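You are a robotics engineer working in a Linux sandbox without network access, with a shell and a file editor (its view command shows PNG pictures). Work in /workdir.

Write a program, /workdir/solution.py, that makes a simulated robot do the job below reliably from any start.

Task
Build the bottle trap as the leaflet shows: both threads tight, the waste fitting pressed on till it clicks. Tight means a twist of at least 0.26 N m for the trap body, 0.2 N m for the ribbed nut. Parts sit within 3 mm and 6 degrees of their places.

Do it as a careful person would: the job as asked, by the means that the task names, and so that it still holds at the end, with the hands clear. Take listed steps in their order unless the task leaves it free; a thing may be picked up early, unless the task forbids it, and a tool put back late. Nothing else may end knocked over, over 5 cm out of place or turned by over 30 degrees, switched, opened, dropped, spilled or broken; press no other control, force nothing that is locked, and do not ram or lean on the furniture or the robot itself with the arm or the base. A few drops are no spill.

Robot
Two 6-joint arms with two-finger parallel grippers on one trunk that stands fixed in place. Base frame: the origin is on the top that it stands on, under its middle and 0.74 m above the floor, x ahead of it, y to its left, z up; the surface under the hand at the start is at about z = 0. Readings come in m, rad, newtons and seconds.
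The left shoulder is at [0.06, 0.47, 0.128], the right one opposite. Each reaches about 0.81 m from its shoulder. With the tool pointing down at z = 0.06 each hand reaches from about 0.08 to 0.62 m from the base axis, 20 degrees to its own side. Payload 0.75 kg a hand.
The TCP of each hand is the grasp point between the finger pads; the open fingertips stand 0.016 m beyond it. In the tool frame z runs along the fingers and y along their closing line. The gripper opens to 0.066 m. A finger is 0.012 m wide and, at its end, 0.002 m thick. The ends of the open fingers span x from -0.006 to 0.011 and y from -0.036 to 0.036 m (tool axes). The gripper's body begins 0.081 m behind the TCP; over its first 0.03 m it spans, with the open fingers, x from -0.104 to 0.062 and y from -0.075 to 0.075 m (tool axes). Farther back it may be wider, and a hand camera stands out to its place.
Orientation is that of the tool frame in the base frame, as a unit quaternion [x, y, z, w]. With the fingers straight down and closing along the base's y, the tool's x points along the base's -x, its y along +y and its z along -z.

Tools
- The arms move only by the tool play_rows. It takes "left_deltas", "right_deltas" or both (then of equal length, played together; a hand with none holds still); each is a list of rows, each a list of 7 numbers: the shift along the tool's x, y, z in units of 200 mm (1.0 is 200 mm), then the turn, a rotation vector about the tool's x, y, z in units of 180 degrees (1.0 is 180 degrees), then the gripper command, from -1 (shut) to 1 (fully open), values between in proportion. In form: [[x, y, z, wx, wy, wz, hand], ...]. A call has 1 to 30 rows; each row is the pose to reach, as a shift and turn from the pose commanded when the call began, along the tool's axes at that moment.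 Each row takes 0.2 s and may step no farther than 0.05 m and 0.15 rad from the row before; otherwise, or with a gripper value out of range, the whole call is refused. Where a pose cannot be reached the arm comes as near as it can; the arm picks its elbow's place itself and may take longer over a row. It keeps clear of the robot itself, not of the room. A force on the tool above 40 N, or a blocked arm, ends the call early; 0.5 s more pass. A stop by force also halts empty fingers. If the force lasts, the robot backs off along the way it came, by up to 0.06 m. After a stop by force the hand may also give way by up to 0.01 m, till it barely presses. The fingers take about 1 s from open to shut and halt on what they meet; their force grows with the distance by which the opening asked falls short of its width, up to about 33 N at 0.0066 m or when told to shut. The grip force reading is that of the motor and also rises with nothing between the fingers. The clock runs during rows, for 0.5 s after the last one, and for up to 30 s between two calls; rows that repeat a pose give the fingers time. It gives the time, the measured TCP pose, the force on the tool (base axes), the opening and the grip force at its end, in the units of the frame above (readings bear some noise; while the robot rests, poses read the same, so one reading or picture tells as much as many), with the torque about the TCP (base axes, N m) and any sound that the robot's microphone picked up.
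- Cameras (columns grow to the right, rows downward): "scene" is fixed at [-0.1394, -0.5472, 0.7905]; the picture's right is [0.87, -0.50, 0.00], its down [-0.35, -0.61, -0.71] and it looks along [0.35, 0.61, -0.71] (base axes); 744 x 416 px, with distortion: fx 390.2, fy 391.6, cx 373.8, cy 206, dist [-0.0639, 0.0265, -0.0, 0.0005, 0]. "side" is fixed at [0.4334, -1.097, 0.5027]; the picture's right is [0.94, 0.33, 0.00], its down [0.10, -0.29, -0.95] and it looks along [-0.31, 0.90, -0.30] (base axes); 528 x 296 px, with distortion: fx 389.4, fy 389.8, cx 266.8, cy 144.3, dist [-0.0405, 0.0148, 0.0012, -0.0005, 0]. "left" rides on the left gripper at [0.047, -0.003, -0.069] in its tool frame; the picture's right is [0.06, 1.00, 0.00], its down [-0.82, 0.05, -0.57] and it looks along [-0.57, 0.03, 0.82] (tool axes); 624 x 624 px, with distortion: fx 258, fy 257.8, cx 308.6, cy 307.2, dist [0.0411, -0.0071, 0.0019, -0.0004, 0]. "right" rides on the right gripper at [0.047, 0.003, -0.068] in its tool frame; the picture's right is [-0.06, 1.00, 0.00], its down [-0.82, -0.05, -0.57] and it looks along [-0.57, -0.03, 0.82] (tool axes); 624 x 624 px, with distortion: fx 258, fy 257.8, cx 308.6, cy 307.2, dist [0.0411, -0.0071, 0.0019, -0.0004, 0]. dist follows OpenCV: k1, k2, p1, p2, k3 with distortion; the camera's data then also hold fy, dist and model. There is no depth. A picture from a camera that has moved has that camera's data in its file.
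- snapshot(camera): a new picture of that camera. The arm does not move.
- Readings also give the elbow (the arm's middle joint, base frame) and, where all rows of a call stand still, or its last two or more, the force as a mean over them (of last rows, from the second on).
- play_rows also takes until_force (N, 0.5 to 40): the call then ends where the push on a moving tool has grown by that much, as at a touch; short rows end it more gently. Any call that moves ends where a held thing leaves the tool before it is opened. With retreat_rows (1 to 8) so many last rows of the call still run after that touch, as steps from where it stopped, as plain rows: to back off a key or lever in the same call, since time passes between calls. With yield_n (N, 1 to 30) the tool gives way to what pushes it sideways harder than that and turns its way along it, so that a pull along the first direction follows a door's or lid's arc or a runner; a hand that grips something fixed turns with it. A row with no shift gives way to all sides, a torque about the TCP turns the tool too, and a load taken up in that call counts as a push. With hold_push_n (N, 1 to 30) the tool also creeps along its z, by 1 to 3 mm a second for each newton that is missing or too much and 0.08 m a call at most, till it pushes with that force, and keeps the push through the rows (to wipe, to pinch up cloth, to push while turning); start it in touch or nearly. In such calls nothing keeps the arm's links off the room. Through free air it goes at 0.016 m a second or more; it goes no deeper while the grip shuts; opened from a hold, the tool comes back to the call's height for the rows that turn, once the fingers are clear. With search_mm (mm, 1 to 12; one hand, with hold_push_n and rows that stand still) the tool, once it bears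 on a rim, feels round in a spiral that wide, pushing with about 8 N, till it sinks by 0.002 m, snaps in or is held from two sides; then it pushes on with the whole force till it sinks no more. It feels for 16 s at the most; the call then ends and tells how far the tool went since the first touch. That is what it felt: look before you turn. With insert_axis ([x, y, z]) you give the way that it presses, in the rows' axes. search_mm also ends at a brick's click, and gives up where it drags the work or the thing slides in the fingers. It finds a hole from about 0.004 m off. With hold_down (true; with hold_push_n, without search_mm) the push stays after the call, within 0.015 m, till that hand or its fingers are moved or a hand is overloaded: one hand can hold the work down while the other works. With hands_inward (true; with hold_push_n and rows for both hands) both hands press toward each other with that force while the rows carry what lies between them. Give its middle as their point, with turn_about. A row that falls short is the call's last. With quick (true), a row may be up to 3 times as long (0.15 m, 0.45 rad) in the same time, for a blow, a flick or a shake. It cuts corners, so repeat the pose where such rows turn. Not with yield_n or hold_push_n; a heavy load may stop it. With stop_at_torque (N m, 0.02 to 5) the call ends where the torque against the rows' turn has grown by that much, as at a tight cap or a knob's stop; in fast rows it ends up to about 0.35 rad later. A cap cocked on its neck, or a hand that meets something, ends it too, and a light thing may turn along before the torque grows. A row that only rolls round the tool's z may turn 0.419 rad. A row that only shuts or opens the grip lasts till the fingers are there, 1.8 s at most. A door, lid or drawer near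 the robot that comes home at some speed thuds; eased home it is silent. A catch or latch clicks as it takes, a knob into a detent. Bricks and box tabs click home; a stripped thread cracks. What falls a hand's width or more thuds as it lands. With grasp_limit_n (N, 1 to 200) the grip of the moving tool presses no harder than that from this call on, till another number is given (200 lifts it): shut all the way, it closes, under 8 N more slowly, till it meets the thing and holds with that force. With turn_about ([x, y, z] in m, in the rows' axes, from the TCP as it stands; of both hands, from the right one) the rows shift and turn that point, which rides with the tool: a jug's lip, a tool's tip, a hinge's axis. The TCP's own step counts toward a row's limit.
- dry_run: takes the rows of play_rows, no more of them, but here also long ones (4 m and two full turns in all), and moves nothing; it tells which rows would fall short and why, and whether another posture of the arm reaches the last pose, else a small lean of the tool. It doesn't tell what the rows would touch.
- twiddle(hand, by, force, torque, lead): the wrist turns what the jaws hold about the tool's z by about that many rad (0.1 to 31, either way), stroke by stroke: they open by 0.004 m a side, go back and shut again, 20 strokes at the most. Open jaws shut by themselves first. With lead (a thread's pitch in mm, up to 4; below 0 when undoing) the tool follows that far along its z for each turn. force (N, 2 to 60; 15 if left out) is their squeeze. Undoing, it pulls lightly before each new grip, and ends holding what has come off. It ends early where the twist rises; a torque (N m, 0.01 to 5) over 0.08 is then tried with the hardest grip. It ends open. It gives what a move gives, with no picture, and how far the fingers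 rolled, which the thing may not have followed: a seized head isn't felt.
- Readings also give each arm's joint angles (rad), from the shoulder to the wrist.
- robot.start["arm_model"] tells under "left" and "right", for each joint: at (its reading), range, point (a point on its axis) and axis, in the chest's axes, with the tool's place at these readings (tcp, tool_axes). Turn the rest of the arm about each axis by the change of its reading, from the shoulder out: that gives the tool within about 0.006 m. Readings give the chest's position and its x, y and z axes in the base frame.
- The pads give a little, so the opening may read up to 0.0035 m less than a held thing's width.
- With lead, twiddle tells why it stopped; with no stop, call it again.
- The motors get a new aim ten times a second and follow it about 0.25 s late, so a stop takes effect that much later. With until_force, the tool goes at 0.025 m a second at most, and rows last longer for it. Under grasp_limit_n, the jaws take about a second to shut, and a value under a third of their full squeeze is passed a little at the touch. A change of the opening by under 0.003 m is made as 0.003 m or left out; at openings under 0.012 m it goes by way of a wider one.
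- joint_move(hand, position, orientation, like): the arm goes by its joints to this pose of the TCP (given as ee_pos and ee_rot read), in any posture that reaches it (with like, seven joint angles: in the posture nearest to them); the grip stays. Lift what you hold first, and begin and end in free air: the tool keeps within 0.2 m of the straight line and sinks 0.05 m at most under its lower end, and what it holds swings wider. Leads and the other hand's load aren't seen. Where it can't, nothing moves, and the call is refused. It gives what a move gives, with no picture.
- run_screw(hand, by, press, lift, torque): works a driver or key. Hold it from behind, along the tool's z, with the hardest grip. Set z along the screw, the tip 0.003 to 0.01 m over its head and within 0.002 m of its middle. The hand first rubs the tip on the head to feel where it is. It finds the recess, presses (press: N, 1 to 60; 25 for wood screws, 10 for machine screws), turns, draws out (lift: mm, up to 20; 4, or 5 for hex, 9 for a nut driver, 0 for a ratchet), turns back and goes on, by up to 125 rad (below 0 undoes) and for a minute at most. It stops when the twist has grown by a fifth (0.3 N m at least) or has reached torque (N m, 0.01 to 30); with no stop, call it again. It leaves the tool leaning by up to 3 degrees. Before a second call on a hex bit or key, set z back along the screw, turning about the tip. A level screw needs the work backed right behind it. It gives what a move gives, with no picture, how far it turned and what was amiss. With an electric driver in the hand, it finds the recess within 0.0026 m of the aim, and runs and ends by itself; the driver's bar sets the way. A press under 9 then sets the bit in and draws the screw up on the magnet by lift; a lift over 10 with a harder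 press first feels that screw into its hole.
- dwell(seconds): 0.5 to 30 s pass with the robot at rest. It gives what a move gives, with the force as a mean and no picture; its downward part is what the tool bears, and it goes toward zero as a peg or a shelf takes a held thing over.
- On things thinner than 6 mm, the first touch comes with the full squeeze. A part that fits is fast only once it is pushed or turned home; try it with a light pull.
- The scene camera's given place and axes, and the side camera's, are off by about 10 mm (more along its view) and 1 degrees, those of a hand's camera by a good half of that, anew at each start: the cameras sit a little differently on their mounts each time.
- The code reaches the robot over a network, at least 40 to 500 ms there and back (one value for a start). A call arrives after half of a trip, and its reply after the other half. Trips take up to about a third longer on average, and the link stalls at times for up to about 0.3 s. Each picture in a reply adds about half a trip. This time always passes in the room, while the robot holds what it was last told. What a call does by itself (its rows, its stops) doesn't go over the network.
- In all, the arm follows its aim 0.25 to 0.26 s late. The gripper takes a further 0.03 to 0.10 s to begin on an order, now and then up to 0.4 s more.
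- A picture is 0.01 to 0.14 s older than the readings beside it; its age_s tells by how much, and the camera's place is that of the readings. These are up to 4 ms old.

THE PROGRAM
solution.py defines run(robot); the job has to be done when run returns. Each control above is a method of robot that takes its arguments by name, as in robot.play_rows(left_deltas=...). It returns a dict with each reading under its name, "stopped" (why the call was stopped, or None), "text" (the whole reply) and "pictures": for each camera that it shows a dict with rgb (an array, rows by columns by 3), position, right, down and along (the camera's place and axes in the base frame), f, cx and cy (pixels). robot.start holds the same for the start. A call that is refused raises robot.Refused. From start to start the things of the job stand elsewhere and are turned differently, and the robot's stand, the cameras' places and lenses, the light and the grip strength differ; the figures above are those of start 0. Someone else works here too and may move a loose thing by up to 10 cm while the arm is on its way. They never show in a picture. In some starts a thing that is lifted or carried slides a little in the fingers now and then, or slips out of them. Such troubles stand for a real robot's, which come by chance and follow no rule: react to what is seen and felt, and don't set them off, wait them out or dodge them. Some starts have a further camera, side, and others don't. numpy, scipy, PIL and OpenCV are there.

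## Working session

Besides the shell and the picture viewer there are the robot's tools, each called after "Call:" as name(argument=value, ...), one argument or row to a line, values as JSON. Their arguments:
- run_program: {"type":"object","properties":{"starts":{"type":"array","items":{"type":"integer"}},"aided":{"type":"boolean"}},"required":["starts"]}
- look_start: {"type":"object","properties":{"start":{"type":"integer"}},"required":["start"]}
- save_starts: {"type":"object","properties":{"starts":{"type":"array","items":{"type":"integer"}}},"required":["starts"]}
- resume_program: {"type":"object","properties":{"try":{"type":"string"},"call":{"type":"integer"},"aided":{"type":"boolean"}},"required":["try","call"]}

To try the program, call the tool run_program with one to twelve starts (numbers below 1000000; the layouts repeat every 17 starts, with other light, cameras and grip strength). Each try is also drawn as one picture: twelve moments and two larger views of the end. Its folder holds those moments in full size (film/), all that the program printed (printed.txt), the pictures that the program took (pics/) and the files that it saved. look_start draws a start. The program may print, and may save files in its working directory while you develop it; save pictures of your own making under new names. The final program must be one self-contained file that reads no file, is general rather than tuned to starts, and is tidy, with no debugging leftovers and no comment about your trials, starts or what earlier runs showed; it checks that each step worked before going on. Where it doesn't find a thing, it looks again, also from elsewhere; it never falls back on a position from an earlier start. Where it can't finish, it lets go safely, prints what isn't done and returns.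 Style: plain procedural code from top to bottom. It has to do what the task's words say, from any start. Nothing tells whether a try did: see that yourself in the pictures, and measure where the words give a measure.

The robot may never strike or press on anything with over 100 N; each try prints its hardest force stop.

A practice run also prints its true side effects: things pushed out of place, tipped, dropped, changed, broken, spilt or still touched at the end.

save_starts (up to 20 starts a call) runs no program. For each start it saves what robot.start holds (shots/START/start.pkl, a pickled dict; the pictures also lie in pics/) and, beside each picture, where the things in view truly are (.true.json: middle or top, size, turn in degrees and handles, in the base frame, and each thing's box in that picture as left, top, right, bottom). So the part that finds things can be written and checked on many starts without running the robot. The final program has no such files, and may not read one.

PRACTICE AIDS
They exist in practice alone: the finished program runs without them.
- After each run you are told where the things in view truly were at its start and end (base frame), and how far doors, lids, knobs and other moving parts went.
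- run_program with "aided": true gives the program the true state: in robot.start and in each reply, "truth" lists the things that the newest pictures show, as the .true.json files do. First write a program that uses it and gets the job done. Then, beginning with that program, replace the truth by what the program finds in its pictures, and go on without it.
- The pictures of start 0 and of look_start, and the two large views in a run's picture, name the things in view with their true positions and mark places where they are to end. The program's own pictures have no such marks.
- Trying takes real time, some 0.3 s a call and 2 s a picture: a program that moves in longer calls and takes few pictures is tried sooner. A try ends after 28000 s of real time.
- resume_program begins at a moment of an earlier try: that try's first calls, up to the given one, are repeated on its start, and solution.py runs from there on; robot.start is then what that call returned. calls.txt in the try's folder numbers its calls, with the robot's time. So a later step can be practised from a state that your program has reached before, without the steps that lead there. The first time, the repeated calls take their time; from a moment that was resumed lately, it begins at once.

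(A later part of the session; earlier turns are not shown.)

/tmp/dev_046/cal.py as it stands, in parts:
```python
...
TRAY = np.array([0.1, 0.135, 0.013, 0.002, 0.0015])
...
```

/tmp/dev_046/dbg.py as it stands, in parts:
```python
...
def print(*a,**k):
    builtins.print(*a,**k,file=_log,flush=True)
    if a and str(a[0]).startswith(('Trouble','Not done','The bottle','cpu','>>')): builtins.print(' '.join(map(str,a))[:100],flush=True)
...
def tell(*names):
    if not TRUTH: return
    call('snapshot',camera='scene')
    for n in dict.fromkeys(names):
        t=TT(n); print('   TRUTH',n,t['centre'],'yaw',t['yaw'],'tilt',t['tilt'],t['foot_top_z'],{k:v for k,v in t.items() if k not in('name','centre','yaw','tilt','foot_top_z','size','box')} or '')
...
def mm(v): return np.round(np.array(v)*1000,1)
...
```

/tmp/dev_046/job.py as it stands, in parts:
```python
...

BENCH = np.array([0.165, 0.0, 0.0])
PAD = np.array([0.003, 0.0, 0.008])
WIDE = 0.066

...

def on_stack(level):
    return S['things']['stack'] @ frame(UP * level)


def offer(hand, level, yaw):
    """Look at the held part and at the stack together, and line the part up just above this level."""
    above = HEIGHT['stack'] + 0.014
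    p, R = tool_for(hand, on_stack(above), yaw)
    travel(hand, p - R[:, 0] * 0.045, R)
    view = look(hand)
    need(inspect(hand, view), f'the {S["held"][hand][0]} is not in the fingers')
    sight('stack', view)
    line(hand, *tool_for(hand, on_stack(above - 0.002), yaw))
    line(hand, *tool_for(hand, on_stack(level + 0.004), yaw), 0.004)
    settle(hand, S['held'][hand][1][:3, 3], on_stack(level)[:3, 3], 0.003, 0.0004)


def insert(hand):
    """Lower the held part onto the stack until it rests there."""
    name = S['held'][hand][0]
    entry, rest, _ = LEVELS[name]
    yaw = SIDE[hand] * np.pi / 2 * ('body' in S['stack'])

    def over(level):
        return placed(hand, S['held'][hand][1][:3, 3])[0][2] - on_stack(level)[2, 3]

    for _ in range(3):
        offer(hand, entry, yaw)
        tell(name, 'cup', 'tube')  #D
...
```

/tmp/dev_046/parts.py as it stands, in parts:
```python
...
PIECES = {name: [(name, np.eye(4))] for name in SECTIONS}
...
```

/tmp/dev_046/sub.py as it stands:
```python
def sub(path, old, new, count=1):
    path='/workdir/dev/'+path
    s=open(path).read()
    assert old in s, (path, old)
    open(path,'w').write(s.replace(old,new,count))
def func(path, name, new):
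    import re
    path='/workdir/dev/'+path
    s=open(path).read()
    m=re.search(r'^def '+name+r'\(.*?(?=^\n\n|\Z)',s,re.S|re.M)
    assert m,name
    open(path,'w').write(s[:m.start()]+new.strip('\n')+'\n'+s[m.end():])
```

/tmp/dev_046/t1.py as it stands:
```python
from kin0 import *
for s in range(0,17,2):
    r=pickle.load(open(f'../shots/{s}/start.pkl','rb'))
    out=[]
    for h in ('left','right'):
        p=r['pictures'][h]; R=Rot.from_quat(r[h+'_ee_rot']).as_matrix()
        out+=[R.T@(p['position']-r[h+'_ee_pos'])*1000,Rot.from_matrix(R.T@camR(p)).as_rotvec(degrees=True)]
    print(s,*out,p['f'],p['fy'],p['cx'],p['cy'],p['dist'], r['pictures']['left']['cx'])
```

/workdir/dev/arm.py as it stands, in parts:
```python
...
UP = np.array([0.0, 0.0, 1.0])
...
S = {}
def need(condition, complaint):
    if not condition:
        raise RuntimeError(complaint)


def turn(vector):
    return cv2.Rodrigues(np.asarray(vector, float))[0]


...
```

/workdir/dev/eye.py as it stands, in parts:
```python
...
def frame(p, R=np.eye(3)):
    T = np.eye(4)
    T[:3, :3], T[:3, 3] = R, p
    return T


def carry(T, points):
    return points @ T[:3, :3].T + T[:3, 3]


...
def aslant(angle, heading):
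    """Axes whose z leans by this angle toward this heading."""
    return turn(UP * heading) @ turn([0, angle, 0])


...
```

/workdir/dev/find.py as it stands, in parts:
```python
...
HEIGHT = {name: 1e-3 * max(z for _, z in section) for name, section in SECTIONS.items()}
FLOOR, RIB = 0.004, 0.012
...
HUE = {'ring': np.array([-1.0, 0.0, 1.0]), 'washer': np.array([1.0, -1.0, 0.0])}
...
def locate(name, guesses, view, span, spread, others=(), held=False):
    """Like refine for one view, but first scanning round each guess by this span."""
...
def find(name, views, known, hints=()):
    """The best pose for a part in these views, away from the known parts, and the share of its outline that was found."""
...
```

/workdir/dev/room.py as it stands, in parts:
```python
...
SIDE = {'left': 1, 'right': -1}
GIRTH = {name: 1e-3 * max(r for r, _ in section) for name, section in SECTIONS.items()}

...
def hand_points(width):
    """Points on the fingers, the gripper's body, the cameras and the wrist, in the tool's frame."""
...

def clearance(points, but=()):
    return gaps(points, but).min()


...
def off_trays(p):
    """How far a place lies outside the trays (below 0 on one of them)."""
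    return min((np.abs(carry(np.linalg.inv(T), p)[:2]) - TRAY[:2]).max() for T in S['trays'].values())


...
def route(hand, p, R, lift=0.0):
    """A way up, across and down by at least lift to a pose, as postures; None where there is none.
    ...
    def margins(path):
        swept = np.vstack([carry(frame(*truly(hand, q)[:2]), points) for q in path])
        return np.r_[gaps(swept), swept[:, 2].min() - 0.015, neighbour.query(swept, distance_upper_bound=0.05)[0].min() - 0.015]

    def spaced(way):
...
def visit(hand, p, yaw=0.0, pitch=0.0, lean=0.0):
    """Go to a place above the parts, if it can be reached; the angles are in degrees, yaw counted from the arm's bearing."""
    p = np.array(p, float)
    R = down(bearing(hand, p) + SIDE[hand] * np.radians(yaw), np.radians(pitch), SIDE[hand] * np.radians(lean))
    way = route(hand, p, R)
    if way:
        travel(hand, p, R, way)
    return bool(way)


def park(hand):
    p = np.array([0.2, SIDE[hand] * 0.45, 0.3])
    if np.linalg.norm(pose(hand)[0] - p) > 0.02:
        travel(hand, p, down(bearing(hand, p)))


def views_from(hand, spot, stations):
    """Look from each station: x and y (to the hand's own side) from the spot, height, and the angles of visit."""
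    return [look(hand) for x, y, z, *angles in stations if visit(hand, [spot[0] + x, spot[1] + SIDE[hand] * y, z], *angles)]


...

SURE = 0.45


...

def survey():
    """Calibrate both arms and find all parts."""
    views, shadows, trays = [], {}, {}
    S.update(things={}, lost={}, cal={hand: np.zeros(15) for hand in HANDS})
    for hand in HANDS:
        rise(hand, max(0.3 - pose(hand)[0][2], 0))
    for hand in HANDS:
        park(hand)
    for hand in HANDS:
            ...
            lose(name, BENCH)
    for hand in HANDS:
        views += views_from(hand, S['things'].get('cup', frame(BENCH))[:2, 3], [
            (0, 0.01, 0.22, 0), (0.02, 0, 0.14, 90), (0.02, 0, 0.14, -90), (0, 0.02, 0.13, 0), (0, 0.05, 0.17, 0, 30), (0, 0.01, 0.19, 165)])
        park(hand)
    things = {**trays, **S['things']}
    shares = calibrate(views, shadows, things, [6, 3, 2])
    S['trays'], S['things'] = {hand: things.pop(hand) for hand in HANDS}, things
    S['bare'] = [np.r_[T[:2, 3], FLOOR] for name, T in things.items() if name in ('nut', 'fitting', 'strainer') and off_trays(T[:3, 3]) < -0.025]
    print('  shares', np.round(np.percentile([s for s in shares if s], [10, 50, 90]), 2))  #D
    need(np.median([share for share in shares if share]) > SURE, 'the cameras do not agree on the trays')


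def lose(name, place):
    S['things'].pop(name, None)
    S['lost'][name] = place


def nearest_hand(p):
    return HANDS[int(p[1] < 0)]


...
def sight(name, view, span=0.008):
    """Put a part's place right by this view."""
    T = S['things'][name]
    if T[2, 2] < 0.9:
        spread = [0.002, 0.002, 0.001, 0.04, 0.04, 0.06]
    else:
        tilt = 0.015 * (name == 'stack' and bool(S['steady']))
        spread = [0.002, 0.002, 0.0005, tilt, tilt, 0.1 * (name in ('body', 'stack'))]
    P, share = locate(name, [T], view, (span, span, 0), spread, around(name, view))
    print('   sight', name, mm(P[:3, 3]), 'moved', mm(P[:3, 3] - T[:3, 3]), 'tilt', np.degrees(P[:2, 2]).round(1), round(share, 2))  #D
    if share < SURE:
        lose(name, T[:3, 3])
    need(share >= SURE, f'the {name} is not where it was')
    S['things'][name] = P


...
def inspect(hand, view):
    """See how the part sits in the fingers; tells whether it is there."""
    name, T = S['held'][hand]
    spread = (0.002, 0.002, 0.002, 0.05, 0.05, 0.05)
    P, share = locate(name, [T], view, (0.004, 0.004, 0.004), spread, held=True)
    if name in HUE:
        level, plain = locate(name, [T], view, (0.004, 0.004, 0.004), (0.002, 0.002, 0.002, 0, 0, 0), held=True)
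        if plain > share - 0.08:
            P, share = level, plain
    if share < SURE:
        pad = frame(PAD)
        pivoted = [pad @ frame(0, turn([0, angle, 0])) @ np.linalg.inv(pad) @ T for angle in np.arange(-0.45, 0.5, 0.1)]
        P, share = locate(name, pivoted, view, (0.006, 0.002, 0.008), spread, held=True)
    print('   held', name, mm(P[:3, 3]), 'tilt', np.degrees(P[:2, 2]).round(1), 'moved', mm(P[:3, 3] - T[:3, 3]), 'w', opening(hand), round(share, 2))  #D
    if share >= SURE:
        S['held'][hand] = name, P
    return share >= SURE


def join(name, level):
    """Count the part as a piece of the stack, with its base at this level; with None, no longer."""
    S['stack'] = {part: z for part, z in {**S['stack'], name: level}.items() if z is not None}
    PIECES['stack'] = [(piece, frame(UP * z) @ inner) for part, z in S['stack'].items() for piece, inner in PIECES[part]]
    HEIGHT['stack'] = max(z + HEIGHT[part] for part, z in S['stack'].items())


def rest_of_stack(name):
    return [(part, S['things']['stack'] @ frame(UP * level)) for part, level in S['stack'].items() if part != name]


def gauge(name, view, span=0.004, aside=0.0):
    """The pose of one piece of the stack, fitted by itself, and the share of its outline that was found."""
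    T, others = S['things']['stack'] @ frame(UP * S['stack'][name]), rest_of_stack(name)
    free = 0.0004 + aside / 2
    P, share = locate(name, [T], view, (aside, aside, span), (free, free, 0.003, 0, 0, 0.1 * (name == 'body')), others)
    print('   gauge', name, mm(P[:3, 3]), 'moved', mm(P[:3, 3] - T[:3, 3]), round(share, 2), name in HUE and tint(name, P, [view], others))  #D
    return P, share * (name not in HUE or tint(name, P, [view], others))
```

```bash
cd /workdir/dev; cat find.py; cat dbg.py; cat base.py; cat sub.py; cat e1.py; cat /tmp/t1.py
```

```text
# ---------------------------------------------------------------- finding parts

HEIGHT = {name: 1e-3 * max(z for _, z in section) for name, section in SECTIONS.items()}
FLOOR, RIB = 0.004, 0.012
AREA, CELL = (np.array([-0.15, -0.5]), (480, 800)), 0.00125
LYING = {'cup': 90, 'body': 90, 'tube': 87.6, 'nut': 90, 'fitting': 78, 'strainer': 118}
HUE = {'ring': np.array([-1.0, 0.0, 1.0]), 'washer': np.array([1.0, -1.0, 0.0])}


def directions(image, faint):
    """The direction of edges, as cosine and sine of twice their normal's angle, fading where they are faint."""
    flat = cv2.GaussianBlur(np.log(np.float32(image) + 40), (0, 0), 0.8)
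    gx, gy = cv2.Sobel(flat, -1, 1, 0) / 8, cv2.Sobel(flat, -1, 0, 1) / 8
    xx, xy, yy = (cv2.transform(product, np.full((1, 3), 1 / 3)) for product in (gx * gx, gx * gy, gy * gy))
    return np.dstack([xx - yy, 2 * xy]) / (xx + yy + faint ** 2)[..., None]


def grain(views, height):
    """The direction of edges on a level plane, over all views."""
    total, count = np.zeros((2, *AREA[1]), np.float32), np.ones(AREA[1], np.float32)
    for view in views:
        eye = camera(view)[:3, 3]
        sight = eye[2] - height
        low, high = (np.int32(np.clip((eye[:2] + side * sight - AREA[0]) / CELL, 0, AREA[1])) for side in (-1, 1))
        if (high - low).min() < 10:
            continue
        flat, valid = overhead(view, view['rgb'].astype(np.float32), height, AREA[0] + CELL * low, high - low, CELL)
        total[:, low[0]:high[0], low[1]:high[1]] += valid * directions(flat.transpose(1, 0, 2), 0.03).T
        count[low[0]:high[0], low[1]:high[1]] += valid
    return total / count


def peaks(match, count):
    """The highest matches on the plane, each with its place."""
    found = []
    for _ in range(count):
        i, j = np.unravel_index(match.argmax(), match.shape)
        found.append((float(match[i, j]), AREA[0] + CELL * np.array([i, j])))
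        match[max(i - 8, 0):i + 9, max(j - 8, 0):j + 9] = -1
    return found


def agreement(fields, points, normal_angles):
    """For each place, how well edges through these points, with these normals, agree with the field that goes with each."""
    match = np.zeros((AREA[1][0] - 120, AREA[1][1] - 120), np.float32)
    for field, (i, j), angle in zip(fields, np.int32(np.round(points[:, :2] / CELL)) + 60, normal_angles):
        for channel, wave in zip(field, (np.cos, np.sin)):
            cv2.scaleAdd(channel[i:i + match.shape[0], j:j + match.shape[1]], wave(2 * angle) / len(points), match, match)
    return np.pad(match, 60)


def rim_places(views, piece, z, height):
    """Places, each with its match, where the views show the rims that a piece has at z lying level at this height."""
    radii = [1e-3 * r for r, level in SECTIONS[piece] if abs(level - z) < 1.8 and r > 10]
    angles = np.tile(np.radians(np.arange(0, 360, 3)), len(radii))
    points = np.repeat(radii, 120)[:, None] * np.c_[np.cos(angles), np.sin(angles)]
    return peaks(agreement([grain(views, height)] * len(points), points, angles), 5)


def standing_guesses(name, views, bases=(FLOOR, 0.0)):
    piece, inner = max(PIECES[name], key=lambda entry: entry[1][2, 3] + HEIGHT[entry[0]] * entry[1][2, 2])
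    top = max(z for r, z in SECTIONS[piece] if r > 10)
    found = [(match, frame([*place, base])) for base in bases for match, place in rim_places(views, piece, top, base + inner[2, 3] + top / 1000)]
    return [T for _, T in sorted(found, key=lambda guess: -guess[0])[:6]]


def leaning_guesses(name, views):
    pivot = frame(UP * 0.8 * HEIGHT[name])
    return [T @ pivot @ frame(0, aslant(0.22, heading)) @ np.linalg.inv(pivot)
            for T in standing_guesses(name, views, [0.008])[:3] for heading in np.radians(np.arange(0, 360, 72))]


def inverted_guesses(name, views):
    height = FLOOR / 2 + HEIGHT[name]
    places = rim_places(views, name, 0, height) if name in ('cup', 'nut', 'fitting') else []
    return [frame([*place, height], aslant(np.pi, 0)) for _, place in places]


def coloured(name, colours):
    colours = np.float32(colours)
    return colours @ HUE[name] / (colours.max(-1) + 10)


def ring_guesses(name, views):
    """Circles through the places where the views agree on thin lines in a rubber ring's colour."""
    masks = [cv2.morphologyEx(np.uint8(coloured(name, view['rgb']) > 0.35), cv2.MORPH_TOPHAT, np.ones((25, 25))) for view in views]

    def votes(points, width):
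        total = np.zeros(points.shape[:-1])
        for view, mask in zip(views, masks):
            if mask.any():
                pixels = project(view, carry(np.linalg.inv(camera(view)), points)).reshape(-1, points.shape[2], 2)
                total += sample(cv2.dilate(mask, np.ones((width, width))), pixels).reshape(total.shape)
        return total

    room = lattice(np.arange(-0.12, 0.42, 0.006), np.arange(-0.48, 0.48, 0.006), np.arange(0.002, 0.19, 0.006))
    density, guesses = uniform_filter(np.maximum(votes(room, 5) - 1, 0) ** 3, 9, mode='constant'), []
    for _ in range(3):
        middle = room.reshape(-1, 3)[density.argmax()]
        density[np.linalg.norm(room - middle, axis=-1) < 0.06] = 0
        near = middle + lattice(*[np.arange(-0.045, 0.045, 0.0015)] * 3)
        count = votes(near, 1)
        for share in (0.55, 0.8):
            cloud = near[count >= max(share * count.max(), 2)]
            if len(cloud) > 30:
                normal = np.linalg.eigh(np.cov(cloud.T))[1][:, 0]
                R = axes_along(np.copysign(1, normal[2]) * normal)
                flat = (cloud - cloud.mean(0)) @ R[:, :2]
                centre = np.linalg.lstsq(np.c_[2 * flat, np.ones(len(flat))], (flat ** 2).sum(1), rcond=None)[0][:2]
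                guesses.append(frame(cloud.mean(0) + R @ np.r_[centre, -HEIGHT[name] / 2], R))
    return guesses


def lying_guesses(name, views):
    if name == 'stack':
        return [T @ frame(-UP * S['stack']['body']) for T in lying_guesses('body', views)] if 'body' in S['stack'] else []
    R = turn([0, np.radians(LYING[name]), 0])
    lowest = 1e-3 * min(r * R[2, 0] + z * R[2, 2] for r, z in SECTIONS[name])
    T = frame([-R[0, 2] * HEIGHT[name] / 2, 0, FLOOR / 2 - lowest], R)
    points, tangents = contours(name, R[2], 0.003)
    keep = ~blocked(name, points, R[2]) & (np.abs(tangents @ R[2]) < 0.5)
    points, tangents = carry(T, points[keep]), tangents[keep] @ R.T
    levels = np.round(points[:, 2] / 0.004)
    fields = {level: cv2.GaussianBlur(grain(views, 0.004 * level).T, (0, 0), 1.0).T for level in set(levels)}
    fields = {level: np.ascontiguousarray(field / (np.hypot(*field) + 0.15)) for level, field in fields.items()}
    found = []
    for heading in np.radians(np.arange(0, 360, 5)):
        spin = frame(0, turn(UP * heading))
        match = agreement([fields[level] for level in levels], carry(spin, points), np.arctan2(tangents[:, 0], -tangents[:, 1]) + heading)
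        found += [(score, frame([*place, 0]) @ spin @ T) for score, place in peaks(match, 2)]
    guesses = []
    for score, P in sorted(found, key=lambda guess: -guess[0]):
        if len(guesses) < 8 and all(np.linalg.norm(P[:3, 3] - Q[:3, 3]) > 0.01 or P[:3, 2] @ Q[:3, 2] < 0.95 for Q in guesses):
            guesses.append(P)
            if S.get('verbose'): print('      guess', mm(P[:3, 3]), round(score, 2))  #D
    return guesses


def refine(name, T, views, spread, reaches=(4, 2), others=(), held=False):
    """Fit a part's pose (in the tool's frame if held) to the views; also gives the share of its outline that was found."""
    eyes = [np.linalg.inv(mount(view['hand']) if held else camera(view)) for view in views]
    around = [[(part, np.linalg.inv(camera(view)) @ where) for part, where in others] for view in views]
    counts = []

    def outlines(poses):
        seen = [part_outline(view, name, P, near) for view, P, near in zip(views, poses, around)]
        counts[:] = [len(outline[1]) for outline in seen]
        return seen

    x, shares = fit(np.zeros(6), spread, lambda x: [eye @ shifted(T, x) for eye in eyes], outlines, reaches)
    return shifted(T, x), float(np.dot(shares, counts) / (sum(counts) + 20))


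def locate(name, guesses, view, span, spread, others=(), held=False):
    """Like refine for one view, but first scanning round each guess by this span."""
    eye = np.linalg.inv(mount(view['hand']) if held else camera(view))
    near = [(part, np.linalg.inv(camera(view)) @ where) for part, where in others]
    field = cv2.GaussianBlur(directions(view['rgb'], 0.015), (0, 0), 0.8)
    steps = lattice(*[np.arange(-size, size + 1e-6, 0.0008) for size in span]).reshape(-1, 3)
    starts = []
    for T in guesses:
        _, points, tangents, _ = part_outline(view, name, eye @ T, near, 7.0)
        if len(points) < 10:
            continue
        nx, ny = normals(view, carry(eye @ T, points), tangents @ (eye @ T)[:3, :3].T)[1].T
        match = np.einsum('spc,pc->s', sample(field, project(view, carry(eye, carry(T, points) + steps[:, None]))),
                          np.c_[nx * nx - ny * ny, 2 * nx * ny]) / (len(points) + 10)
        for _ in range(3):
            step = steps[match.argmax()]
            starts.append((match.max(), shifted(T, np.r_[step, 0, 0, 0])))
            match[np.linalg.norm(steps - step, axis=1) < 0.002] = -1
    fits = [refine(name, T, [view], spread, (3, 2, 2), others, held) for _, T in sorted(starts, key=lambda start: -start[0])[:4]]
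    return max(fits, key=lambda result: result[1], default=(guesses[0], 0.0))


def clearest(views, p, count):
    """The views that show this place largest."""
    def size(view):
        seen = carry(np.linalg.inv(camera(view)), p + 0.02 * np.r_[np.eye(3), -np.eye(3)])
        return np.mean(unhidden(view, project(view, seen)) & (seen[:, 2] > 0.03)) ** 2 / np.linalg.norm(seen[0])
    return sorted(views, key=size)[-count:]


def tint(name, T, views, others=()):
    """Whether a rubber ring's own colour shows along its top."""
    r = 1e-3 * np.mean([r for r, _ in SECTIONS[name]])
    angles = np.radians(np.arange(0, 360, 10))
    colours = [np.zeros(3)]
    for view in views:
        eye = np.linalg.inv(camera(view))
        points = carry(eye @ T, np.c_[r * np.cos(angles), r * np.sin(angles), np.full(36, HEIGHT[name])])
        keep = in_sight(view, points, [(part, eye @ where) for part, where in others])
        colours += list(sample(view['rgb'], project(view, points)[None])[0][keep])
    return np.median(coloured(name, colours)) > 0.25


def aim_outlet(T, outlet, views):
    """Turn a part about its axis so that its outlet lies where the views show it."""
    def match(P):
        total = []
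        for view in views:
            seen = np.linalg.inv(camera(view)) @ P
            _, points, tangents, _ = part_outline(view, 'outlet', seen @ outlet, [('barrel', seen)])
            if len(points):
                shift, clear = seek_edges(view, *normals(view, carry(seen @ outlet, points), tangents @ (seen @ outlet)[:3, :3].T), 3, 0)
                total += list(clear ** 3 / (1 + (shift / 2) ** 2))
        return sum(total) / (len(total) + 30)
    turned = [T @ frame(0, turn(UP * angle)) for angle in np.radians(np.arange(0, 360, 6))]
    return max((P for P in turned if P[2, 0] > -0.4), key=match)


def find(name, views, known, hints=()):
    """The best pose for a part in these views, away from the known parts, and the share of its outline that was found."""
    PIECES['barrel'] = [(piece, inner) for piece, inner in PIECES[name] if piece != 'outlet']
    others, best = list(known.items()), (np.eye(4), 0.0)
    for guesses in [ring_guesses] if name in HUE else [standing_guesses, lambda *_: hints, lying_guesses, inverted_guesses, leaning_guesses]:
        for T in guesses(name, views) if best[1] < 0.66 else []:
            middle = carry(T, UP * HEIGHT[name] / 2)
            if name not in HUE and any(np.linalg.norm(carry(P, UP * HEIGHT[part] / 2) - middle) < 0.025 for part, P in others):
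                continue
            near, tilt = clearest(views, middle, 4), 0.08 * (abs(T[2, 2]) < 1)
            T, share = refine('barrel', T, near, [0.004, 0.004, 0.003, tilt, tilt, tilt], (5, 3, 2), others)
            if S.get('verbose'): print('     ',guesses.__name__,name,np.round(T[:3,3]*1000),round(np.degrees(np.arccos(min(T[2,2],1)))),round(share,2))  #D
            if share > best[1] and (name not in HUE or tint(name, T, near, others)):
                best = (upright(T) if T[2, 2] > 0.997 else T, share)
    if 'outlet' in dict(PIECES[name]) and best[1]:
        near = clearest(views, carry(best[0], UP * HEIGHT[name] / 2), 5)
        spread = [0.002] * 3 + [0.06 * (best[0][2, 2] < 0.997)] * 2 + [0.08]
        best = refine(name, aim_outlet(best[0], dict(PIECES[name])['outlet'], near), near, spread, others=others)
    return best


def calibrate(views, shadows, things, reaches):
    """Fit joint offsets, camera mounts and the things' poses to the views of the things and of the fingers."""
    hands, names, first = list(shadows), list(things), dict(things)
    pairs = [(view, name) for view in views for name in names
             if name not in PIECES or np.linalg.norm(camera(view)[:3, 3] - things[name][:3, 3]) < 0.42]

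    def staged(x):
        S['cal'].update(zip(hands, x[:15 * len(hands)].reshape(-1, 15)))
        things.update({name: shifted(first[name], step) for name, step in zip(names, x[15 * len(hands):].reshape(-1, 6))})
        eyes = {id(view): np.linalg.inv(camera(view)) for view in views}
        return [np.linalg.inv(mount(hand)) for hand in hands] + [eyes[id(view)] @ things[name] for view, name in pairs]

    def outlines(poses):
        seen = [finger_outline(shadows[hand]) for hand in hands]
        for (view, name), T in zip(pairs, poses[len(hands):]):
            eye = T @ np.linalg.inv(things[name])
            others = [(part, eye @ things[part]) for part in names if part in PIECES and part != name]
            seen.append(part_outline(view, name, T, others) if name in PIECES else tray_outline(view, T))
        return seen

    spread = [CAL_SPREAD] * len(hands)
    for name in names:
        if name not in PIECES:
            spread.append([0.05, 0.05, 0, 0, 0, 0.2])
        else:
            spread.append([0.01, 0.01, 0.002, 0, 0, 0.1 * (name == 'body')] if things[name][2, 2] > 0.9 else [0.01] * 3 + [0.1] * 3)
    x = np.concatenate([S['cal'][hand] for hand in hands] + [np.zeros(6 * len(names))])
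    x, shares = fit(x, np.concatenate(spread), staged, outlines, reaches, np.zeros(len(x)))
    staged(x)
    for view in views:
        view.pop('free', None)
    return shares


import pickle,os,glob
np.set_printoptions(precision=3,suppress=True,linewidth=200)
LOG=[]; TRUTH={}; N=[0]
import builtins
_log=open('log.txt','w')
def print(*a,**k):
    builtins.print(*a,**k,file=_log,flush=True)
    if a and str(a[0]).startswith(('Trouble','Not done','The bottle','cpu','>>')): builtins.print(' '.join(map(str,a))[:100],flush=True)
_call=call; _look=look
def call(name,**kw):
    r=_call(name,**kw); N[0]+=1
    TRUTH.update({t['name']:t for t in r.get('truth',[])})
    if 'left_ee_pos' in r and (r['stopped'] or extras(r)): print('   !',N[0],name,*(extras(r) or [r['stopped']]))
    return r
def extras(r): return [l for l in r['text'].split('\n') if l.strip() and not l.startswith(('left_','right_','chest','clock','left joints','right joints','stops so far'))]
def look(h):
    v=_look(h); LOG.append(dict(v,n=N[0],truth=dict(TRUTH),cal={k:c.copy() for k,c in S['cal'].items()})); return v
def rep(h,tag=''):
    r=S['now']; p,R=pose(h)
    print(f"#{N[0]} {r['clock']:.0f}s {tag} {h} p",np.round(p*1000,1),'z',np.round(np.degrees(R[:2,2]),1),'q5',round(joints(h)[5],2),'F',r[h+'_force'],'T',r[h+'_wrist_torque'],'w',r[h+'_grip_width'],'g',r[h+'_gripper_force'])
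def TT(n): return [v for k,v in TRUTH.items() if k.endswith(n)][0]
def tell(*names):
    if not TRUTH: return
    call('snapshot',camera='scene')
    for n in dict.fromkeys(names):
        t=TT(n); print('   TRUTH',n,t['centre'],'yaw',t['yaw'],'tilt',t['tilt'],t['foot_top_z'],{k:v for k,v in t.items() if k not in('name','centre','yaw','tilt','foot_top_z','size','box')} or '')
def slim(o):
    if isinstance(o,dict): return {k:slim(v) for k,v in o.items() if k not in ('robot','smooth','free','solid','pictures','now')}
    if isinstance(o,(list,tuple)): return type(o)(slim(v) for v in o)
    return o
def checkpoint(tag):
    call('dwell',seconds=0.5)
    pickle.dump((slim({k:v for k,v in S.items() if k!='survey' or tag=='0'}),N[0],TRUTH),open(f'state_{tag}.pkl','wb')); print('CHECKPOINT',tag,'call',N[0],'sim',round(S['now']['clock']),time.strftime('%H:%M:%S'))
def restore(robot,run,tag):
    s,N[0],t=pickle.load(open(glob.glob(f'/workdir/runs/{run}/state_{tag}.pkl')[0],'rb')); S.update(s); TRUTH.update(t)
    S['robot'],S['now']=robot,robot.start
    for n,l in list(S['stack'].items()): join(n,l)
def end(): pickle.dump((slim(LOG),slim({k:v for k,v in S.items() if k!='survey'})),open('log.pkl','wb'))
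D=np.radians
def mm(v): return np.round(np.array(v)*1000,1)
def lag(h):
    q=joints(h); sag,band=slack(q); print('      q',q,'aim-q-sag',mm(S['aim'][h]-q-sag),'band',mm(band))

TRIES=4
import traceback,time
def TROUBLE(t): print('      at',' > '.join(f.name for f in traceback.extract_tb(t.__traceback__)[1:]),'call',N[0])
def neighbours(name,view):
    out=[]
    for part,T in S['things'].items():
        if part==name: continue
        eye=np.linalg.inv(camera(view)); oth=around(part,view)
        n=len(part_outline(view,part,eye@T,[(a,eye@b) for a,b in oth])[1])
        if n>20: out.append((part,n,round(refine(part,T,[view],[0.002,0.002,0.001,0,0,0],(4,2),oth)[1],2)))
    print('   near',out)
_run=run
def run(robot):
    try: _run(robot)
    finally: end(); print('cpu',round(time.process_time()))
def resume(run_,tag,first):
    global wake
    def wake(robot): restore(robot,run_,tag); S['first']=first
import sys
for f in ('arm','eye','cal','parts','find','room','off'):
    exec(open(f'/workdir/dev/{f}.py').read())
import json,os
from PIL import Image
D=np.radians
def mm(v): return np.round(np.array(v)*1000,1)
def from_pics(run,first,tag='survey'):
    s,_,tr=pickle.load(open(f'/workdir/runs/{run[:0]}{run}/state_{tag}.pkl','rb')); S.update(s)
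    V=[]
    for f in sorted(glob.glob(f'/workdir/runs/{run}/pics/*.json')):
        b=os.path.basename(f); n=int(b[:3]); h=b[4:-5]
        if n<first or h not in HANDS: continue
        j=json.load(open(f)); j['rgb']=np.array(Image.open(f[:-4]+'png').convert('RGB'))
        T=frame(j['position'],Rotation.from_matrix(np.array([j['right'],j['down'],j['along']]).T).as_matrix())@np.linalg.inv(S['mount'][h])
        cal=S['cal'][h]; S['cal'][h]=np.zeros(15); q=posture(h,T[:3,3],T[:3,:3]); S['cal'][h]=cal
        V.append(dict(make_view(h,j,q,0.0659),n=n))
    return V,tr
def lg(run,tag=None):
    L,s=pickle.load(open(f'/workdir/runs/{run}/log.pkl','rb')); S.update(s)
    if tag: S.update(pickle.load(open(f'/workdir/runs/{run}/state_{tag}.pkl','rb'))[0])
    for n,l in list(S['stack'].items()): join(n,l)
    return L
def sub(path, old, new, count=1):
    path='/workdir/dev/'+path
    s=open(path).read()
    assert old in s, (path, old)
    open(path,'w').write(s.replace(old,new,count))
def func(path, name, new):
    import re
    path='/workdir/dev/'+path
    s=open(path).read()
    m=re.search(r'^def '+name+r'\(.*?(?=^\n\n|\Z)',s,re.S|re.M)
    assert m,name
    open(path,'w').write(s[:m.start()]+new.strip('\n')+'\n'+s[m.end():])
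def run(robot):
  global inspect
  try:
    restore(robot,'046_start36','4')
    steady(S['holder'], S['things']['stack'], 0.085, 0.0)
    h='right'
    GRIPS['washer']=(0.0185,0.003)
    inspect=lambda *a: True
    take(h,'washer'); tell('washer')
    for f in (12,6,3,1.5,200,2):
        call('play_rows', **rows_for(h,[S['aim'][h]]*8), grasp_limit_n=f); look(h); rep(h,f'>> {f}'); tell('washer')
    offer(h,0.1732,SIDE[h]*np.pi/2); tell('washer','tube'); look(h)
    checkpoint('over')
    over=lambda: mm(placed(h,S['held'][h][1][:3,3])[0]-on_stack(0.1732)[:3,3])
    print(over())
    for d in (0.003,0.002):
        sink(h,d); print(over()); rep(h); tell('washer','tube'); look(h)
    let_go(h); tell('washer','tube'); look(h)
    rise(h,0.03); tell('washer','tube'); look(h)
  finally: end()
exec(open('/workdir/dev/base.py').read())
for run in sorted(glob.glob('/workdir/runs/046_*')):
    run=os.path.basename(run); L=lg(run,'0'); known=dict(S['things']); V=L[:18]
    out=[]
    for name in ('ring','washer'):
        t=time.process_time(); T,s=find(name,V,{})
        out.append(f"{name} {mm(T[:3,3]-known[name][:3,3])} {np.degrees(np.arccos(min(1,T[2,2]))):.0f} {s:.2f} {time.process_time()-t:.1f}s")
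    print(run,*out)
for run,name,n0 in (('046_start27','ring',187),('046_start36','washer',392),('046_start37','washer',425),('046_start21','washer',494),('046_start47','washer',516)):
    L=lg(run); V=[v for v in L if v['n']>n0+2]; V=[v for v in V if tool(v)[2,3]>0.2][:5]
    S['verbose']=1; S['things'].pop(name,None)
    T,s=find(name,V,S['things']); print(run,mm(carry(T,UP*HEIGHT[name]/2)),np.degrees(np.arccos(min(1,T[2,2]))).round(),round(s,2),[(t['centre'],t['tilt']) for k,t in V[-1]['truth'].items() if k.endswith(name)])
```

```bash
cd /workdir/dev; mkdir -p /tmp/dev_047; cp arm.py eye.py cal.py parts.py find.py room.py job.py dbg.py /tmp/dev_047/
cat > /tmp/ed1.py <<'EOF'
from sub import *
# ring guesses: also less tilted starts
sub('find.py','''                guesses.append(frame(cloud.mean(0) + R @ np.r_[centre, -HEIGHT[name] / 2], R))
''','''                for part in (1.0, 0.7, 0.4):
                    axes = aslant(part * np.arccos(R[2, 2]), np.arctan2(R[1, 2], R[0, 2]))
                    guesses.append(frame(cloud.mean(0) + R[:, :2] @ centre - axes[:, 2] * HEIGHT[name] / 2, axes))
''')
func('room.py','gaps','''
def beyond(lengths):
    """How far the nearest point stays from a body, given by how much each lies beyond its sides."""
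    return (np.linalg.norm(np.maximum(lengths, 0), axis=1) + np.minimum(lengths.max(1), 0)).min()


def gaps(points):
    """How far these points stay from the mast, from the places where the leaflet may lean, and from each part."""
    x, y, z = points.T
    found = {'mast': (np.hypot(x, y) - np.where(z < 0.1, 0.05, 0.03)).min(),
             'leaflet': np.maximum(0.2 + 0.4 * z - np.abs(x - 0.115), np.abs(y) - 0.34).min()}
    for name, T in S['things'].items():
        for piece, inner in PIECES[name]:
            x, y, z = carry(np.linalg.inv(T @ inner), points).T
            gap = beyond(np.c_[np.hypot(x, y) - GIRTH[piece], np.abs(z - HEIGHT[piece] / 2) - HEIGHT[piece] / 2])
            found[name] = min(gap, found.get(name, gap))
    return found
''')
func('room.py','clearance','''
def clearance(points, but=None):
    return min(gap for name, gap in gaps(points).items() if name != but)


def off_ridges(points):
    """How far these points stay from the trays' rims, ribs and pegs."""
    return min(beyond(np.abs(carry(np.linalg.inv(T), points)) - size) for T, size in S['ridges'])


def ground(p):
    """The point of the table or of a tray's floor under this place."""
    return np.r_[p[:2], FLOOR * (off_trays(p) < 0)]
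''')
sub('room.py','''        return np.r_[gaps(swept), swept[:, 2].min() - 0.015, neighbour.query(swept, distance_upper_bound=0.05)[0].min() - 0.015]
''','''        apart = neighbour.query(swept, distance_upper_bound=0.05)[0].min()
        return np.array([*gaps(swept).values(), swept[:, 2].min() - 0.015, apart - 0.015])
''')
sub('room.py','''    way = route(hand, p, R)
    if way:
        travel''','''    way = clearance(carry(frame(p, R), hand_points(WIDE)), 'leaflet') > 0.012 and route(hand, p, R)
    if way:
        travel''')
sub('room.py','''GIRTH = {name''','''BENCH = np.array([0.165, 0.0, 0.0])
WIDE = 0.066
GIRTH = {name''')
sub('room.py','''SURE = 0.45
''','''SURE, SEEN = 0.45, 0.32

# Levels of a part's base on the stack: where it has to be lined up, where it is let go, and where it is home.
LEVELS = {'ring': (0.048, 0.047, 0.036), 'body': (0.048, 0.046, 0.04), 'tube': (0.118, 0.049, 0.0482),
          'washer': (0.1732, 0.171, 0.1207), 'nut': (0.154, 0.112, 0.1055), 'fitting': (0.1732, 0.1535, 0.151),
          'strainer': (0.195, 0.1815, 0.181)}
''')
sub('room.py','''    S['bare'] = [np.r_[T[:2, 3], FLOOR] for name, T in things.items() if name in ('nut', 'fitting', 'strainer') and off_trays(T[:3, 3]) < -0.025]
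''','''    note_ridges()
''')
sub('room.py','''def survey():''','''def note_ridges():
    """Keep, as boxes, the trays' rims, the ribs on which the rubber rings lie and the peg on which the tube stands."""
    S['ridges'] = [(T @ frame(side * TRAY[:3] * axis), np.where(axis, 0.003, TRAY[:3]))
                   for T in S['trays'].values() for side in (-0.98, 0.98) for axis in np.eye(3)[:2]]
    for name, size in (('ring', (0.007, 0.036, RIB)), ('washer', (0.007, 0.026, RIB)), ('tube', (0.013, 0.013, 0.018))):
        T = S['things'].get(name)
        if T is not None and T[2, 2] > 0.9 and off_trays(T[:3, 3]) < 0:
            S['ridges'].append((frame(T[:3, 3] * [1, 1, 0], S['trays'][nearest_hand(T[:3, 3])][:3, :3]), size))


def survey():''')
func('room.py','seek','''
def on_stack(level):
    return S['things']['stack'] @ frame(UP * level)


def seek(name):
    """Look for a part that has gone, first round its last place and then all over the table; it may have dropped into its seat."""
    views, last = [], S['lost'].pop(name)
    seat = [on_stack(LEVELS[name][1])] if 'stack' in S['things'] and name in LEVELS else []
    S['seeks'] += 1
    skew, high = 17 * (S['seeks'] % 3 - 1), 0.22 + max(HEIGHT.get('stack', 0) - 0.165, 0)
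    for spot in (last, BENCH + [0, 0.04, 0], BENCH - [0, 0.04, 0], *(T[:3, 3] for T in S['trays'].values())):
        hand = nearest_hand(spot)
        spot = np.clip(spot[:2], [0.13, -0.3], [0.22, 0.3])
        views += views_from(hand, spot, [(0, 0.03, high + 0.03, skew), (0.03, 0.03, high + 0.02, 80 + skew), (0, 0.08, high, skew, 20),
                                         (0.03, 0.03, high + 0.02, skew - 80), (0, -0.02, high + 0.03, skew, -25), (0.04, 0.05, high, 150)])
        park(hand)
        T, share = find(name, views[-12:], S['things'], seat)
        print('  sought', name, mm(T[:3, 3]), round(T[2, 2], 2), round(share, 2), len(views)); tell(name)  #D
        if share < SURE:
            continue
        at = carry(np.linalg.inv(on_stack(0)), T[:3, 3]) if seat else np.ones(3)
        if np.hypot(*at[:2]) < 0.004 and T[2, 2] > 0.95 and LEVELS[name][2] - 0.004 < at[2] < LEVELS[name][0] - 0.001:
            return join(name, at[2])
        S['things'][name] = T
        return
    lose(name, BENCH)
''')
sub('room.py','''    if T[2, 2] < 0.9:
        spread = [0.002, 0.002, 0.001, 0.04, 0.04, 0.06]
    else:
        tilt = 0.015 * (name == 'stack' and bool(S['steady']))
        spread = [0.002, 0.002, 0.0005, tilt, tilt, 0.1 * (name in ('body', 'stack'))]
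''','''    if name == 'stack' and S['steady']:
        spread = [0.002, 0.002, 0.0005, 0.015, 0.015, 0.1]
    elif T[2, 2] < 1:
        spread = [0.002, 0.002, 0.001, 0.04, 0.04, 0.06]
    else:
        spread = [0.002, 0.002, 0.0005, 0, 0, 0.1 * (name in ('body', 'stack'))]
''')
sub('room.py','elif T[2, 2] < 1:','elif T[2, 2] < 0.997:')
sub('room.py','''    if share < SURE:
        lose(name, T[:3, 3])
    need(share >= SURE, f'the {name} is not where it was')''','''    if share < SEEN:
        lose(name, T[:3, 3])
    need(share >= SEEN, f'the {name} is not where it was')''')
sub('room.py','''    if share < SURE:
        pad = frame(PAD)
        pivoted = [pad @ frame(0, turn([0, angle, 0])) @ np.linalg.inv(pad) @ T for angle in np.arange(-0.45, 0.5, 0.1)]
        P, share = locate(name, pivoted, view, (0.006, 0.002, 0.008), spread, held=True)
''','''    if share < SURE:
        pad = frame(PAD)
        pivoted = [pad @ frame(0, turn([0, angle, 0])) @ np.linalg.inv(pad) @ T for angle in np.arange(-0.45, 0.5, 0.1)]
        P, share = max((P, share), locate(name, pivoted, view, (0.006, 0.002, 0.008), spread, held=True), key=lambda result: result[1])
''')
sub('room.py','''    if share >= SURE:
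        S['held'][hand] = name, P
    return share >= SURE''','''    if share >= SEEN:
        S['held'][hand] = name, P
    return share >= SEEN''')
sub('room.py','''    T, others = S['things']['stack'] @ frame(UP * S['stack'][name]), rest_of_stack(name)
    free = 0.0004 + aside / 2
    P, share = locate(name, [T], view, (aside, aside, span), (free, free, 0.003, 0, 0, 0.1 * (name == 'body')), others)
''','''    T, others = on_stack(S['stack'][name]), rest_of_stack(name)
    free, tilt = 0.0004 + aside / 2, 0.03 * (name in HUE)
    P, share = locate(name, [T], view, (aside, aside, span), (free, free, 0.003, tilt, tilt, 0.1 * (name == 'body')), others)
''')
sub('room.py',"[(part, S['things']['stack'] @ frame(UP * level)) for","[(part, on_stack(level)) for")
EOF
PYTHONPATH=. python3 /tmp/ed1.py; sed -i 's/^def mm(v).*/&\ndef tell(*a): pass/' base.py; python3 /tmp/t1.py 2>&1 | grep -v ring_guesses
```

```text
046_start21 ring [-0.1  0.  -0.2] 0 0.82 2.8s washer [ 0.1  0.2 -0. ] 0 0.85 2.9s
046_start22 ring [-0.1 -0.3 -0.6] 0 0.83 2.9s washer [-0.1  0.  -0.1] 0 0.88 2.9s
046_start27 ring [ 0.  -0.  -0.3] 0 0.77 2.8s washer [-0.1  0.1 -0.3] 0 0.81 2.8s
046_start34 ring [-0.  -0.1 -0.3] 0 0.81 2.8s washer [-0.1 -0.1 -0.2] 0 0.87 2.7s
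046_start36 ring [-0.1 -0.1 -0.4] 0 0.87 2.8s washer [ 0.  0. -0.] 0 0.89 2.8s
046_start37 ring [-0.  -0.2 -0.2] 0 0.82 2.6s washer [ 0.   0.1 -0.5] 0 0.84 2.6s
046_start41 ring [ 0.  -0.1 -0.2] 0 0.85 2.5s washer [-0.1  0.2 -0.2] 0 0.89 2.9s
046_start42 ring [-0.1  0.1 -0.1] 0 0.84 2.3s washer [ 0.   0.  -0.1] 0 0.87 2.3s
046_start43 ring [-0.1 -0.  -0.3] 0 0.84 2.9s washer [-0. -0. -0.] 0 0.86 2.5s
046_start45 ring [ 0.  -0.1 -0.2] 0 0.82 2.7s washer [ 0.2 -0.   0.5] 0 0.86 2.5s
046_start46 ring [-0.  -0.1 -0.2] 0 0.83 2.7s washer [ 0.5 -0.3  0.9] 0 0.77 2.5s
046_start47 ring [ 0.  -0.1 -0.2] 0 0.77 2.5s washer [0.3 0.1 0.4] 0 0.88 2.9s
046_start27 [185.3 -11.5  28.5] 78.0 0.76 [([0.184, -0.013, 0.028], 78)]
046_start36 [  60.8 -186.8   13.1] 26.0 0.85 [([0.053, -0.184, 0.015], 26)]
046_start37 [  59.4 -203.9   14.2] 26.0 0.78 [([0.065, -0.204, 0.015], 26)]
046_start21 [  59.6 -166.    11.1] 14.0 0.8 [([0.061, -0.166, 0.011], 13)]
046_start47 [91.4 32.2  2.2] 0.0 0.83 [([0.074, 0.105, 0.003], 0)]
```

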